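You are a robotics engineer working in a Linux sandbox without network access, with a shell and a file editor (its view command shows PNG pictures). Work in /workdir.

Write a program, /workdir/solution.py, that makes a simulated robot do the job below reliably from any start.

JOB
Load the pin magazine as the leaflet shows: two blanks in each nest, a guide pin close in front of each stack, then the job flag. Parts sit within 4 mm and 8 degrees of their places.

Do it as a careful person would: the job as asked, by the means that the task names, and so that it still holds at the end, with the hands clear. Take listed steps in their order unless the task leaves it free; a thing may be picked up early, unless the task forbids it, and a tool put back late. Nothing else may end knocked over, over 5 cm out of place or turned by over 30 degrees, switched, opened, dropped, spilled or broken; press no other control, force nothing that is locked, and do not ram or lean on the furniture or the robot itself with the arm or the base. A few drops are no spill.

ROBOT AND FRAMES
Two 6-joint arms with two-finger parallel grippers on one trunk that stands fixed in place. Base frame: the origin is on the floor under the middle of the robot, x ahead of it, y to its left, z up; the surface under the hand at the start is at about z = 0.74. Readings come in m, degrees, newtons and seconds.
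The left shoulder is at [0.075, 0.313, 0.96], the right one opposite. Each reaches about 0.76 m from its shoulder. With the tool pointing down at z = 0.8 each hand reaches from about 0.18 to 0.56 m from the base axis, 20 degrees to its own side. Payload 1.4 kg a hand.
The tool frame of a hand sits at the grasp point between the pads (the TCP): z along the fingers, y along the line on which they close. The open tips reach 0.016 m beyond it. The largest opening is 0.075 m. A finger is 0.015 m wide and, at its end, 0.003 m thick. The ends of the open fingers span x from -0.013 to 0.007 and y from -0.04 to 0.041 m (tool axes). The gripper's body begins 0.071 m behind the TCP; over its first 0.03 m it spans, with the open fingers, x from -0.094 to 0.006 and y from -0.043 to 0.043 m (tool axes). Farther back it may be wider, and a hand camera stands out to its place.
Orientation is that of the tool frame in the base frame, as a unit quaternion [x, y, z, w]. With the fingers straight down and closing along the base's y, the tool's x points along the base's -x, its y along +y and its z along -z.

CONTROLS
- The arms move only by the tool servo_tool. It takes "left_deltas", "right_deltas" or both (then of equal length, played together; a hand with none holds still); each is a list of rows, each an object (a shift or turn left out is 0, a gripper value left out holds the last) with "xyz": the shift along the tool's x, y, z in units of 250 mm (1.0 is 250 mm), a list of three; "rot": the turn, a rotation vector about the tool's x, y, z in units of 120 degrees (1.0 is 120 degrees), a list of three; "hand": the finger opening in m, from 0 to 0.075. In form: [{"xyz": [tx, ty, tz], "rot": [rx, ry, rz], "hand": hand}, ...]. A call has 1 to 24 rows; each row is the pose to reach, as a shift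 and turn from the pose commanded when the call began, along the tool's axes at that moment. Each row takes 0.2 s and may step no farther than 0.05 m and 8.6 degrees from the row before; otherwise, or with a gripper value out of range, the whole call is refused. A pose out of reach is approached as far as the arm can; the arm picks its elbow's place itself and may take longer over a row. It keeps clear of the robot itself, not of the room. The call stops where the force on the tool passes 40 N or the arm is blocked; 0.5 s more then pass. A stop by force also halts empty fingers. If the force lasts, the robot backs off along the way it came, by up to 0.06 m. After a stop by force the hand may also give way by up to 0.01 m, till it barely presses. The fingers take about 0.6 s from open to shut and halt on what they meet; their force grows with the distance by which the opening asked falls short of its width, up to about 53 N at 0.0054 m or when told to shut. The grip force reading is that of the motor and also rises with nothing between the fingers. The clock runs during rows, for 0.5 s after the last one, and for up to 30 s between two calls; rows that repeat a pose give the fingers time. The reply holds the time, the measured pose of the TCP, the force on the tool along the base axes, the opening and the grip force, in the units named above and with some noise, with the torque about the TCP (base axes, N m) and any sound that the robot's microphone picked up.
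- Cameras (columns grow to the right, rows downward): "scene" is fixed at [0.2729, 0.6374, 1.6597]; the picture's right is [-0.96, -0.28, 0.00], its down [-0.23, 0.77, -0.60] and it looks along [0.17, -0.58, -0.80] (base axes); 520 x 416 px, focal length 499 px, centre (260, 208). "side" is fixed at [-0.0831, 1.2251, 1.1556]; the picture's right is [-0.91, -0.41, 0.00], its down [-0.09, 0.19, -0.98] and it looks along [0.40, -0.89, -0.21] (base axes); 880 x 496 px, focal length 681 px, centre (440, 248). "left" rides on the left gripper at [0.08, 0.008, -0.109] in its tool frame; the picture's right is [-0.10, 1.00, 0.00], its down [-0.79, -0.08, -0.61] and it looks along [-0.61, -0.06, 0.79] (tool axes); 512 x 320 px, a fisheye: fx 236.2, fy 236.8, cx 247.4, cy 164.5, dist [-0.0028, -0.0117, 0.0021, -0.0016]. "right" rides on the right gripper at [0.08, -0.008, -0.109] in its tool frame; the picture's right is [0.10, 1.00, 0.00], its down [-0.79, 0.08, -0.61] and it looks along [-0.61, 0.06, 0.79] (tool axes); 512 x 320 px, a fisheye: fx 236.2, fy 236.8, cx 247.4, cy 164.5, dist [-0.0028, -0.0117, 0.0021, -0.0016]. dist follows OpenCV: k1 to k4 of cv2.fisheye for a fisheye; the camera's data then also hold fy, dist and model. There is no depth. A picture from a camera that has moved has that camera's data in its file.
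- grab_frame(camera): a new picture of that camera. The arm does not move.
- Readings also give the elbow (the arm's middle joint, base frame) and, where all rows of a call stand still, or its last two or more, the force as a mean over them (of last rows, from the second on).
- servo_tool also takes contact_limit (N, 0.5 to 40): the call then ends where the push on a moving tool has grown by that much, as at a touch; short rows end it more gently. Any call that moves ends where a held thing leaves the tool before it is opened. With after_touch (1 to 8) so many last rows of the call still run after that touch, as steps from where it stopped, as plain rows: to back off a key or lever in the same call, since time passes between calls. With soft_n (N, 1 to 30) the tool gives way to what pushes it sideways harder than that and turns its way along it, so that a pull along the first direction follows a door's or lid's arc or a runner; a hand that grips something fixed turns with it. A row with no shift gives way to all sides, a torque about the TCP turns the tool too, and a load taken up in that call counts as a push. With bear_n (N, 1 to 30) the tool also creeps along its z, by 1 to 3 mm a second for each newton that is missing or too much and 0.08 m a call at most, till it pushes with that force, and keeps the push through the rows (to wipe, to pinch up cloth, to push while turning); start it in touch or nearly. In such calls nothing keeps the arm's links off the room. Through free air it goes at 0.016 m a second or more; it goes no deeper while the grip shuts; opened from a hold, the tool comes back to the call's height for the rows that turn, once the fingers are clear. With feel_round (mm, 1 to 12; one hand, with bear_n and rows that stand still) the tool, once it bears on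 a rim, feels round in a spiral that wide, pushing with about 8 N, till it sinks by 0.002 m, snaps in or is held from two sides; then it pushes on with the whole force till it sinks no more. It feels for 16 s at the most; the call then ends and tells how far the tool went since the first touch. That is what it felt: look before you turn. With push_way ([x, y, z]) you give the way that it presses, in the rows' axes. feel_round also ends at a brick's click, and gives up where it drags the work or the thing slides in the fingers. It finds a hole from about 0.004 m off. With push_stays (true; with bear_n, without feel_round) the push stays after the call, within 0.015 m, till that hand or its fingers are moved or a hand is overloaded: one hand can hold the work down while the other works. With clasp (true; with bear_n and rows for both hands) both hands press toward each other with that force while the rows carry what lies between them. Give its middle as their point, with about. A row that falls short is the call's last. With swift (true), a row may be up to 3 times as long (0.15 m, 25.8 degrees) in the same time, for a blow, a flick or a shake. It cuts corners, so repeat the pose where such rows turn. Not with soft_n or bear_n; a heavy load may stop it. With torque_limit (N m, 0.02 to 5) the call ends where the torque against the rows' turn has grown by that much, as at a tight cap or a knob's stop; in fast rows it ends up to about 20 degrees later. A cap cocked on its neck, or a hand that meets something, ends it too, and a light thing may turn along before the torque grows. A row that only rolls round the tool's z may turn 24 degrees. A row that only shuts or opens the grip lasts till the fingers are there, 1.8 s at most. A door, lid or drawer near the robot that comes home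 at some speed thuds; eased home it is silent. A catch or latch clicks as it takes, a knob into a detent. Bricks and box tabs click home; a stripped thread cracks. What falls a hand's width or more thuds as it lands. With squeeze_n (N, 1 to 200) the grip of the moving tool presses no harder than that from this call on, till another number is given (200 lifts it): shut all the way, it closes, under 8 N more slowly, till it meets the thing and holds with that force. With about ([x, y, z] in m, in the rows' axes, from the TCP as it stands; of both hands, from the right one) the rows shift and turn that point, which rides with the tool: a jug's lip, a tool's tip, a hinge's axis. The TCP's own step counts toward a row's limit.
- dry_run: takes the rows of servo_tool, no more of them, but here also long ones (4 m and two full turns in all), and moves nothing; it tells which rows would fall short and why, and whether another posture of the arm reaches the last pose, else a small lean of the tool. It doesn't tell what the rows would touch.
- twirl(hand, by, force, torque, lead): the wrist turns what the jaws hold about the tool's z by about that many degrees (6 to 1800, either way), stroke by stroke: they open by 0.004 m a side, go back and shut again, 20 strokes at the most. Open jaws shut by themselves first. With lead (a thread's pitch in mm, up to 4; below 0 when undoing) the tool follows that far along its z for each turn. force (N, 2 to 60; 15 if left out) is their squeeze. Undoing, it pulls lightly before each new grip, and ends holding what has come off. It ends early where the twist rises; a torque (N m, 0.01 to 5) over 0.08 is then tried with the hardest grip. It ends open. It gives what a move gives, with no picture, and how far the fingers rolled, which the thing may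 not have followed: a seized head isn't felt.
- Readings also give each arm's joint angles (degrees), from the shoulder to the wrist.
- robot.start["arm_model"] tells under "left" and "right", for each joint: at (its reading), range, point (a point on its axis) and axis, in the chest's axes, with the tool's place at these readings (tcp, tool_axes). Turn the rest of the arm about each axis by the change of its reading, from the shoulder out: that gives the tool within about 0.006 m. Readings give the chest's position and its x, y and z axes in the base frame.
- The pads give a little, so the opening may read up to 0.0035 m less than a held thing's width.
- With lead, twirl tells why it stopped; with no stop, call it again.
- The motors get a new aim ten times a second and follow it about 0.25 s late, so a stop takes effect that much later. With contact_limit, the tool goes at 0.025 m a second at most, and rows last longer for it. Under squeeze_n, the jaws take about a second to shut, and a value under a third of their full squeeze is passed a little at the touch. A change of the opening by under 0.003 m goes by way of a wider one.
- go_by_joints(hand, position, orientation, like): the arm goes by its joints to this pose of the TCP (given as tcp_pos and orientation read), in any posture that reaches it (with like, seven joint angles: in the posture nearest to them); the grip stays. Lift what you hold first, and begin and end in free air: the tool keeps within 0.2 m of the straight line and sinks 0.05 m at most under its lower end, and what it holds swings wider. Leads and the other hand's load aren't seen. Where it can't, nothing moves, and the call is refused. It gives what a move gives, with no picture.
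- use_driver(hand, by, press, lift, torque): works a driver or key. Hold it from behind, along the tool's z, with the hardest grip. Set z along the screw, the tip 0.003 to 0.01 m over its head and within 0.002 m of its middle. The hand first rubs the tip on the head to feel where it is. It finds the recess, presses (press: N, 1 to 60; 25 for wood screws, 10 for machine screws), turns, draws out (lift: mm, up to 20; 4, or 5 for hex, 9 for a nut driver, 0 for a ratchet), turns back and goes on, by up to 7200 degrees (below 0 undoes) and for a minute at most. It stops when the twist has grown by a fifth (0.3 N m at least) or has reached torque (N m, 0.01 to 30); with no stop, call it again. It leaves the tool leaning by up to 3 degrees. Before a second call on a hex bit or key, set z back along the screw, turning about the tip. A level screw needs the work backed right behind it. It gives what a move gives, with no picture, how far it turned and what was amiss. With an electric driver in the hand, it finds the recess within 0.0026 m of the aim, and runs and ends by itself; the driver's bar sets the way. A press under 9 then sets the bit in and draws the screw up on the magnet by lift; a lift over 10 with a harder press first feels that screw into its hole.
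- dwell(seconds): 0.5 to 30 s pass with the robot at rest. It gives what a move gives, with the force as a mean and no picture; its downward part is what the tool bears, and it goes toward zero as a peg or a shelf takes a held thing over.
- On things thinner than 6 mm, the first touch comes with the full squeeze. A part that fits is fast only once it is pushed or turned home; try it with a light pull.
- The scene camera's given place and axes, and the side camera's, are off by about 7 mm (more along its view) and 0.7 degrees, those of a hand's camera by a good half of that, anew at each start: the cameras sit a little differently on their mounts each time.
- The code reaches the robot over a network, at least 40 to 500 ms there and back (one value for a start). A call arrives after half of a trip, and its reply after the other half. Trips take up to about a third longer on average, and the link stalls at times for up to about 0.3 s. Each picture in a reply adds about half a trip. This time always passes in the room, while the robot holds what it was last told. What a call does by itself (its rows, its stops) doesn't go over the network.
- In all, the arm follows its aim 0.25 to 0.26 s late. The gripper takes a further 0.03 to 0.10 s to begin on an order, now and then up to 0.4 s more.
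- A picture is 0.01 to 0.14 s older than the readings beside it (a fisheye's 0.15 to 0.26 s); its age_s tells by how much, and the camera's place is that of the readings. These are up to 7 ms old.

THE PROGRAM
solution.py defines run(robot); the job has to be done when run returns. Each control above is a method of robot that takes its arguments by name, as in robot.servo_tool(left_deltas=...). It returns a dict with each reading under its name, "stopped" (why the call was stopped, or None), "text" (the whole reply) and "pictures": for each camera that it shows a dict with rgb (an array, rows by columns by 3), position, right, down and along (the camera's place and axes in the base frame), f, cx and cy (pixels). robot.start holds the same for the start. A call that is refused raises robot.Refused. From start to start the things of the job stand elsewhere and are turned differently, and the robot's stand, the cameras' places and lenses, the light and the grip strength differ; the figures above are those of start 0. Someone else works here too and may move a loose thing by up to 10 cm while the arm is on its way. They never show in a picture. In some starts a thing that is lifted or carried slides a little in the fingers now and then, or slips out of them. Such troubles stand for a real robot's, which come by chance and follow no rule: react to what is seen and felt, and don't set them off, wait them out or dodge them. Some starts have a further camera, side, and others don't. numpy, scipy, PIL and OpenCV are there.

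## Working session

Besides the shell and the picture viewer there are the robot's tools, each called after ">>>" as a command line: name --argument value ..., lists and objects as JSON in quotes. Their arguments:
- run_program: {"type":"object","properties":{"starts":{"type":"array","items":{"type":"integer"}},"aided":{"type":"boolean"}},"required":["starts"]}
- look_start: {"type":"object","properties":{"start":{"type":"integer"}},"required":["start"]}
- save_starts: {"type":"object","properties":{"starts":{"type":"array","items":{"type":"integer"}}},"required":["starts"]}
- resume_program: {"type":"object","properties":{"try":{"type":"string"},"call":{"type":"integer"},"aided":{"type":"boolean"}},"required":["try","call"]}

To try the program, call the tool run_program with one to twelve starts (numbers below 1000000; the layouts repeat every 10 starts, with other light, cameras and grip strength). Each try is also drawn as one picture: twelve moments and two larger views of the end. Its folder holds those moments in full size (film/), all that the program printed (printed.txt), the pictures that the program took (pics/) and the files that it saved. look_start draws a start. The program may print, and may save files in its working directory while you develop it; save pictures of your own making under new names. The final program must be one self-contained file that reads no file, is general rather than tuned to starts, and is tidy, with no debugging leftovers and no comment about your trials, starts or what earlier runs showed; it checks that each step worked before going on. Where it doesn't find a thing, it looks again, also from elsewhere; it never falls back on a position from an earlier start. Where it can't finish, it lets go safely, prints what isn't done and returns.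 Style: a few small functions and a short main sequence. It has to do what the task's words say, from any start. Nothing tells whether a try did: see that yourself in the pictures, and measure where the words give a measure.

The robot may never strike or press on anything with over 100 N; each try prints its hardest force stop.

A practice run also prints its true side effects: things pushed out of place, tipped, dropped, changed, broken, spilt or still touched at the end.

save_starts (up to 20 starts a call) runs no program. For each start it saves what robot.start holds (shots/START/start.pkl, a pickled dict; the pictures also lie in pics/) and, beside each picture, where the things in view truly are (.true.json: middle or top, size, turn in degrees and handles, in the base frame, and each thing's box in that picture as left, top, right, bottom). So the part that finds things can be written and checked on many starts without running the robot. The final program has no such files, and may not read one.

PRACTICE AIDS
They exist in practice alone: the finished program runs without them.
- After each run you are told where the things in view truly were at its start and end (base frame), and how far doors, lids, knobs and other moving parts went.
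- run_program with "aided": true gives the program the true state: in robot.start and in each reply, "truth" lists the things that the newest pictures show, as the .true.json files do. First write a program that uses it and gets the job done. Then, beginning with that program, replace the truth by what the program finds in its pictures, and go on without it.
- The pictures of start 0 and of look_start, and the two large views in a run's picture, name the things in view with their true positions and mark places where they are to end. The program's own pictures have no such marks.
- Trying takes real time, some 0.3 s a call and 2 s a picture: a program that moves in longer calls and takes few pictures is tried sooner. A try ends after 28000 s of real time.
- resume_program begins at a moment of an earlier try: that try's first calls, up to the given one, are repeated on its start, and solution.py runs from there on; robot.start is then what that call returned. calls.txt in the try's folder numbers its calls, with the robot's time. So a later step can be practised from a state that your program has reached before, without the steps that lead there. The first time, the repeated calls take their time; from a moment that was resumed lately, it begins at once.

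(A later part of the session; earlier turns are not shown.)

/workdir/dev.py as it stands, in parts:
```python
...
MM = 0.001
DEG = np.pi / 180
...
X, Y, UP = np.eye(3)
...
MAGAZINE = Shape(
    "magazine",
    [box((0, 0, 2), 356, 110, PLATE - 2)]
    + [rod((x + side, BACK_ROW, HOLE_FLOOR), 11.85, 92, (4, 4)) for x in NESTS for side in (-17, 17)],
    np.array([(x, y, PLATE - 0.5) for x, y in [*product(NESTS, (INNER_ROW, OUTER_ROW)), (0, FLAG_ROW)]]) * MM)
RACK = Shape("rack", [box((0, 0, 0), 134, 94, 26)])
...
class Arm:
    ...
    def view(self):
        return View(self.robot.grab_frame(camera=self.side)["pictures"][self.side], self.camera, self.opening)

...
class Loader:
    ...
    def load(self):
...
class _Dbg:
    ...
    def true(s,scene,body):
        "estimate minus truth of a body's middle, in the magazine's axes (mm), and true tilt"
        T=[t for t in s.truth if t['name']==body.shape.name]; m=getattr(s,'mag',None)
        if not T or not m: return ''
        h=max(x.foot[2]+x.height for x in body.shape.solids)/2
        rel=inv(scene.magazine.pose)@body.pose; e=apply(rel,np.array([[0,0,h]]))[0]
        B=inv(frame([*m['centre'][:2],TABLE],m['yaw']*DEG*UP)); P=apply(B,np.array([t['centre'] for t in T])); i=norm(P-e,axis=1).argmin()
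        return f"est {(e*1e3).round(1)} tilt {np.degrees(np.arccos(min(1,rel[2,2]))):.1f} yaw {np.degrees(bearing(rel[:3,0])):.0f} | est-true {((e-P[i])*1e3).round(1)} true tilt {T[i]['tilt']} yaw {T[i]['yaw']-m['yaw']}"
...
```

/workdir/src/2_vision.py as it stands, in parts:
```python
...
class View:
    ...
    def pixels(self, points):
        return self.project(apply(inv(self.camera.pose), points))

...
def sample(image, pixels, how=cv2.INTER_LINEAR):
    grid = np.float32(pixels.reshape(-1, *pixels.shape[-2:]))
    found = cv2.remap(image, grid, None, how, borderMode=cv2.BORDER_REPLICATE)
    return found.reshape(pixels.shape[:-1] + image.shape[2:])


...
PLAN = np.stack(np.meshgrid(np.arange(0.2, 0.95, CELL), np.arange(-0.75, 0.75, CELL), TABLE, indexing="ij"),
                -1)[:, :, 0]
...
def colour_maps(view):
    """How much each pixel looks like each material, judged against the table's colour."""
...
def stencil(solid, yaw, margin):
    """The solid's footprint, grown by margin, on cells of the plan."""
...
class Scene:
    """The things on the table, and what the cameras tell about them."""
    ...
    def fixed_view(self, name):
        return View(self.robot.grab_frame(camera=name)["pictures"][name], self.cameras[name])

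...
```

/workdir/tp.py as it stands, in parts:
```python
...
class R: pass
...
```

View /workdir/v/a.png

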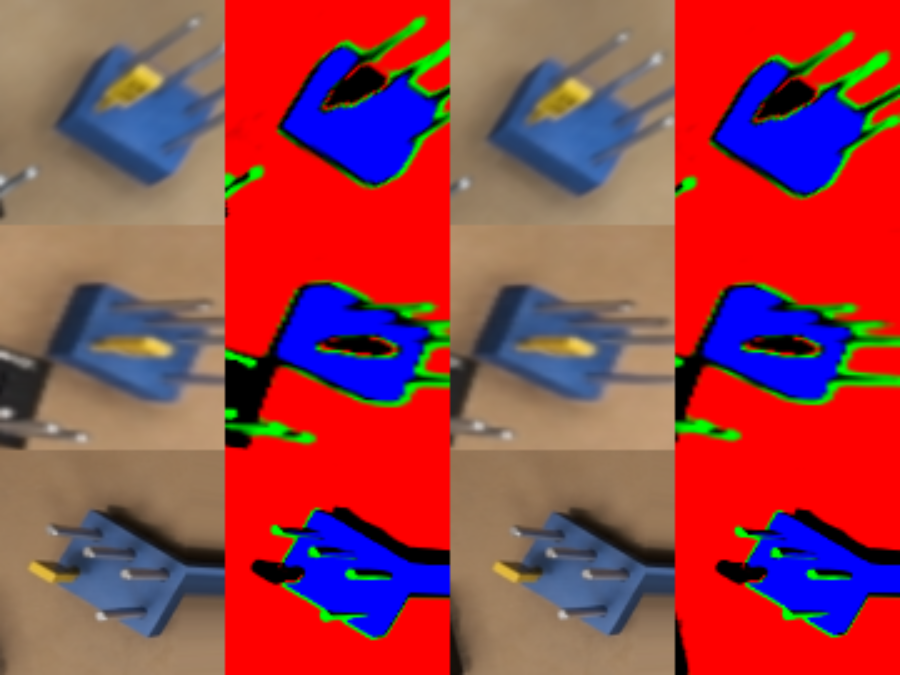

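```bash
cd /workdir && export OMP_NUM_THREADS=1 OPENBLAS_NUM_THREADS=1 && cat > t12.py <<'E'
from tp import *
R.grab_frame=lambda s,camera:s.start
def cand(view,maps,shape,material,a,b):
    solid=shape.solids[0]
    floors = [view.pixels(PLAN + z * UP) for z in (0.15 * solid.height, solid.height)]
    low, top = (sample(maps[material] * view.beside_hand, pixels) for pixels in floors)
    free = np.maximum(*(sample((maps["table"]*a+(1-a)*(1-maps[material])) * view.beside_hand, pixels) for pixels in floors))
    ins=b*(0.35 * low + 0.65 * top)+(1-b)*np.minimum(low,top)
    yaws = np.arange(0, 180, 3) * DEG; scores=[]
    for yaw in yaws:
        inside, ring = stencil(solid, yaw, 0), stencil(solid, yaw, 12 * MM) - stencil(solid, yaw, 3 * MM)
        scores.append(cv2.filter2D(ins, -1, inside / inside.sum())* cv2.filter2D(free, -1, ring / ring.sum()))
    scores=np.array(scores); k,i,j=np.unravel_index(scores.argmax(),scores.shape); return scores.max(),PLAN[i,j],yaws[k]
V=[(1,1),(1,0),(.4,1),(.4,0),(0,1),(0,0)]; E={(n,v):[] for v in V for n in('rack','maga')}
for s in range(60):
    r=R(); r.start=pickle.load(open(f'shots/{s}/start.pkl','rb')); sc=Scene(r); v=sc.fixed_view('scene'); m=colour_maps(v)
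    for n,sh,mat in (('rack',RACK,'blue'),('maga',MAGAZINE,'black')):
        t=[t for t in json.load(open(f'shots/{s}/pics/000_scene.true.json'))['things'] if n in t['name']]
        if not t: continue
        for x in V:
            c,p,y=cand(v,m,sh,mat,*x); E[n,x].append((s,c,norm(p[:2]-t[0]['centre'][:2])*1e3,abs((y/DEG-t[0]['yaw']+90)%180-90)))
for k,e in sorted(E.items()):
    e=np.array(e); print(k,np.median(e[:,1:],0).round(2),e[:,1].min().round(2),'bad',e[(e[:,3]>6)|(e[:,2]>45),0].astype(int))
E
python t12.py
```

```text
Still running in the background as job /tmp/bash_jobs.1000/9ac478ce65f9 (pid 3199).
```

```bash
cat /tmp/bash_jobs.1000/9ac478ce65f9/stdout /tmp/bash_jobs.1000/9ac478ce65f9/stderr; cd /workdir; python - <<'E'
import pickle,numpy as np,glob
for d in sorted(glob.glob('runs/011_start[367]')):
    S=pickle.load(open(d+'/seen.pkl','rb'))
    for name in ('magazine','rack','large blank','small blank','guide pin','job flag'):
        sh=np.array([s[3] for s in S if s[1]==name and np.linalg.norm(s[2][:3,3])<.5]); print(d[-7:],name,len(sh),np.histogram(sh,[0,.3,.45,.6,.7,.8,.9,1.01])[0])
E
grep -h "out of reach" -r runs/*/calls.txt | head -3; python - <<'E'
import pickle,glob
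for d in glob.glob('/workdir/runs/01*/rec.pkl'):
    st,log=pickle.load(open(d,'rb'))
    for i,(n,k,a) in enumerate(log):
        if 'reach' in a['text'] or a.get('stopped'): print(d,i,a['text'][:300].replace('\n',' '))
E
```

```text
_start3 magazine 102 [ 0  2  0  2  2 32 64]
_start3 rack 35 [ 0  0  0  0  4  3 28]
_start3 large blank 178 [  3   1   0   5  15  40 114]
_start3 small blank 210 [  0   1   3   8  36  43 119]
_start3 guide pin 70 [ 0  0  2  4  9 13 42]
_start3 job flag 40 [ 0  0  1  4  8 21  6]
_start6 magazine 92 [ 0  1  0  2  1  5 83]
_start6 rack 34 [ 1  0  0  0  0  0 33]
_start6 large blank 168 [  1   1   0   1   4  24 137]
_start6 small blank 234 [  1   1   3   5  14  46 164]
_start6 guide pin 140 [ 0  4 12 39 21 16 48]
_start6 job flag 60 [ 1  1  0 14 11 28  5]
_start7 magazine 161 [ 3  4  4 22 56 43 29]
_start7 rack 66 [ 4  6  2  3  2  3 46]
_start7 large blank 237 [ 6  4  8 22 52 49 96]
_start7 small blank 250 [ 6  5 12 19 57 71 80]
_start7 guide pin 89 [ 0  1  3  3 25 23 34]
_start7 job flag 73 [ 3  7  3  5 16 27 12]
/workdir/runs/010_start6/rec.pkl 172 time: 290.6 left_tcp_pos: [0.1102, 0.5651, 0.9853] left_orientation: [-0.63, 0.764, 0.082, 0.115] left_ft_force: [-0.5, 0.0, -0.2] left_mean force: [0.33, 0.69, -0.08] left_wrist_torque: [-0.03, 0.0, 0.0] left_opening: 0.0449 left_gripper_force: 0.1 left_joint angles: [-80.0, -5.9, 0.0, 108.4, 61.3,
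/workdir/runs/011_start14/rec.pkl 6 time: 31.8 left_tcp_pos: [0.0482, 0.0817, 0.8889] left_orientation: [0.705, 0.697, -0.096, 0.093] left_ft_force: [0.0, -1.7, 1.5] left_wrist_torque: [0.01, -0.01, -0.01] left_opening: 0.075 left_gripper_force: 0.0 left_joint angles: [92.9, -13.2, 0.0, 136.6, 41.2, 90.4, 2.2] left_elbow: [0.062, 0.33
```

```bash
cd /workdir; python ov.py 011_start7 12,40,150,330; cat /tmp/bash_jobs.1000/9ac478ce65f9/stdout
```

```text
(no output)
```

View /workdir/v/a.png

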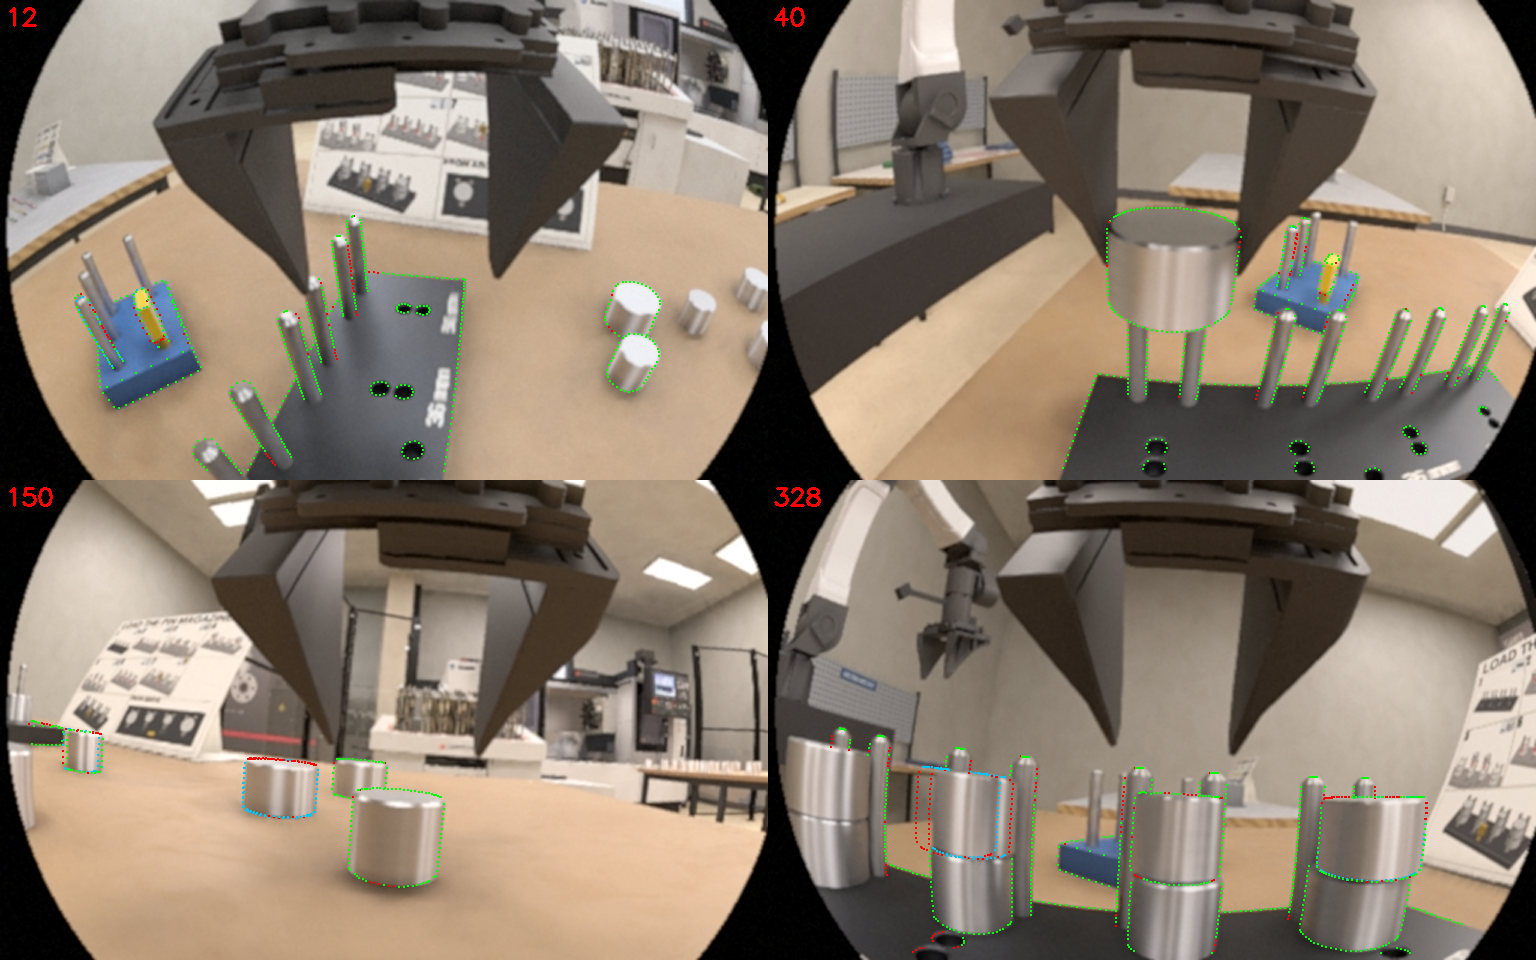

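```bash
sleep 240; cat /tmp/bash_jobs.1000/9ac478ce65f9/stdout /tmp/bash_jobs.1000/9ac478ce65f9/stderr; ps aux | grep t12 | head -3
```

```text
agent     3266  0.0  0.0   4320  2664 ?        S    02:16   0:00 grep t12
```

```bash
cat /tmp/bash_jobs.1000/9ac478ce65f9/stdout; cd /workdir; python - <<'E'
import pickle
st,log=pickle.load(open('/workdir/runs/010_start6/rec.pkl','rb'))
for i in range(169,176):
    n,k,a=log[i]; print(i,n,len(k.get('right_deltas',[])),a.get('time'),a.get('right_opening'),a.get('right_gripper_force'),a.get('right_tcp_pos'),a.get('stopped'), a.get('sound'))
st,log=pickle.load(open('/workdir/runs/011_start14/rec.pkl','rb')); print(log[6][2]['text'][-420:], log[6][2]['stopped'])
E
```

```text
169 servo_tool 3 286.0 0.0488 53.1 [0.6853, -0.3941, 0.7864] None None
170 servo_tool 8 288.3 0.0488 52.7 [0.6768, -0.3923, 0.7981] None None
171 grab_frame 0 None None None None None None
172 servo_tool 8 290.6 0.0 27.7 [0.6843, -0.3939, 0.9215] stopped in row 8 (right hand): the held thing left the tool; the commanded pose is now the measured one NoneTraceback (most recent call last):
  File "<stdin>", line 4, in <module>
IndexError: list index out of range
```

```bash
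cd /workdir; python - <<'E'
import pickle
st,log=pickle.load(open('/workdir/runs/011_start14/rec.pkl','rb')); print(log[6][2]['text'][-330:], '|', log[6][2]['stopped'])
E
sleep 200; cat /tmp/bash_jobs.1000/9ac478ce65f9/stdout; ps aux | grep t12.py | head -1
```

```text
 [0.03, 0.07, 0.03]
right_opening: 0.075
right_gripper_force: 0.0
right_joint angles: [-80.2, -5.2, 0.0, 108.5, 61.4, 90.0, -0.1]
right_elbow: [0.059, -0.296, 1.2231]
left joints allow a turn about the tool's z of: [0.0, -120.0]
chest position: [0.0, 0.0002, 0.9599]
chest axes: [[1.0, 0.0, 0.0], [0.0, 1.0, 0.0], [0.0, 0.0, 1.0]] | None
('maga', (0, 0)) [ 0.8  17.55  1.  ] 0.48 bad [10 15 32 39 42 45 56]
('maga', (0, 1)) [ 0.84 17.96  1.  ] 0.53 bad [15 26 32 39 42 45 56]
('maga', (0.4, 0)) [ 0.78 17.12  1.  ] 0.41 bad [ 2 10 15 32 39 42 45 56]
('maga', (0.4, 1)) [ 0.82 17.55  1.  ] 0.46 bad [ 2 15 26 32 39 42 45 56]
('maga', (1, 0)) [ 0.76 17.89  1.  ] 0.32 bad [ 2 10 15 26 32 39 42 45 56]
('maga', (1, 1)) [ 0.79 17.89  1.  ] 0.36 bad [ 2 10 15 26 32 39 42 45 56]
('rack', (0, 0)) [ 0.73 15.    1.  ] 0.11 bad [51]
('rack', (0, 1)) [ 0.8  16.03  1.  ] 0.27 bad [18 51]
('rack', (0.4, 0)) [ 0.62 16.12  1.  ] 0.1 bad [51]
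('rack', (0.4, 1)) [ 0.7  16.28  1.  ] 0.23 bad [11 18 19 51]
('rack', (1, 0)) [ 0.5  17.69  1.  ] 0.08 bad [ 3  9 11 15 16 19 31 33 44 51 53 59]
('rack', (1, 1)) [ 0.56 18.03  1.  ] 0.18 bad [ 1  9 11 15 16 19 29 31 33 44 51 53 59]
agent     3310  0.0  0.0   4320  2632 ?        S    02:20   0:00 grep t12.py
```

```bash
cd /workdir; python - <<'E'
import pickle
st,log=pickle.load(open('/workdir/runs/011_start14/rec.pkl','rb')); print([l for l in log[6][2]['text'].split('\n') if 'reach' in l], [k for k in log[6][2] if not k.startswith(('left_','right_'))])
E
```

```text
["left hand out of reach, approached as far as the arm can: row 13 (row 13: the arm would meet the robot's body; short by 0.021 m and 5.0 degrees)"] ['stopped', 'text', 'time', 'left hand out of reach, approached as far as the arm can', "left joints allow a turn about the tool's z of", 'chest position', 'chest axes', 'truth', 'pictures']
```

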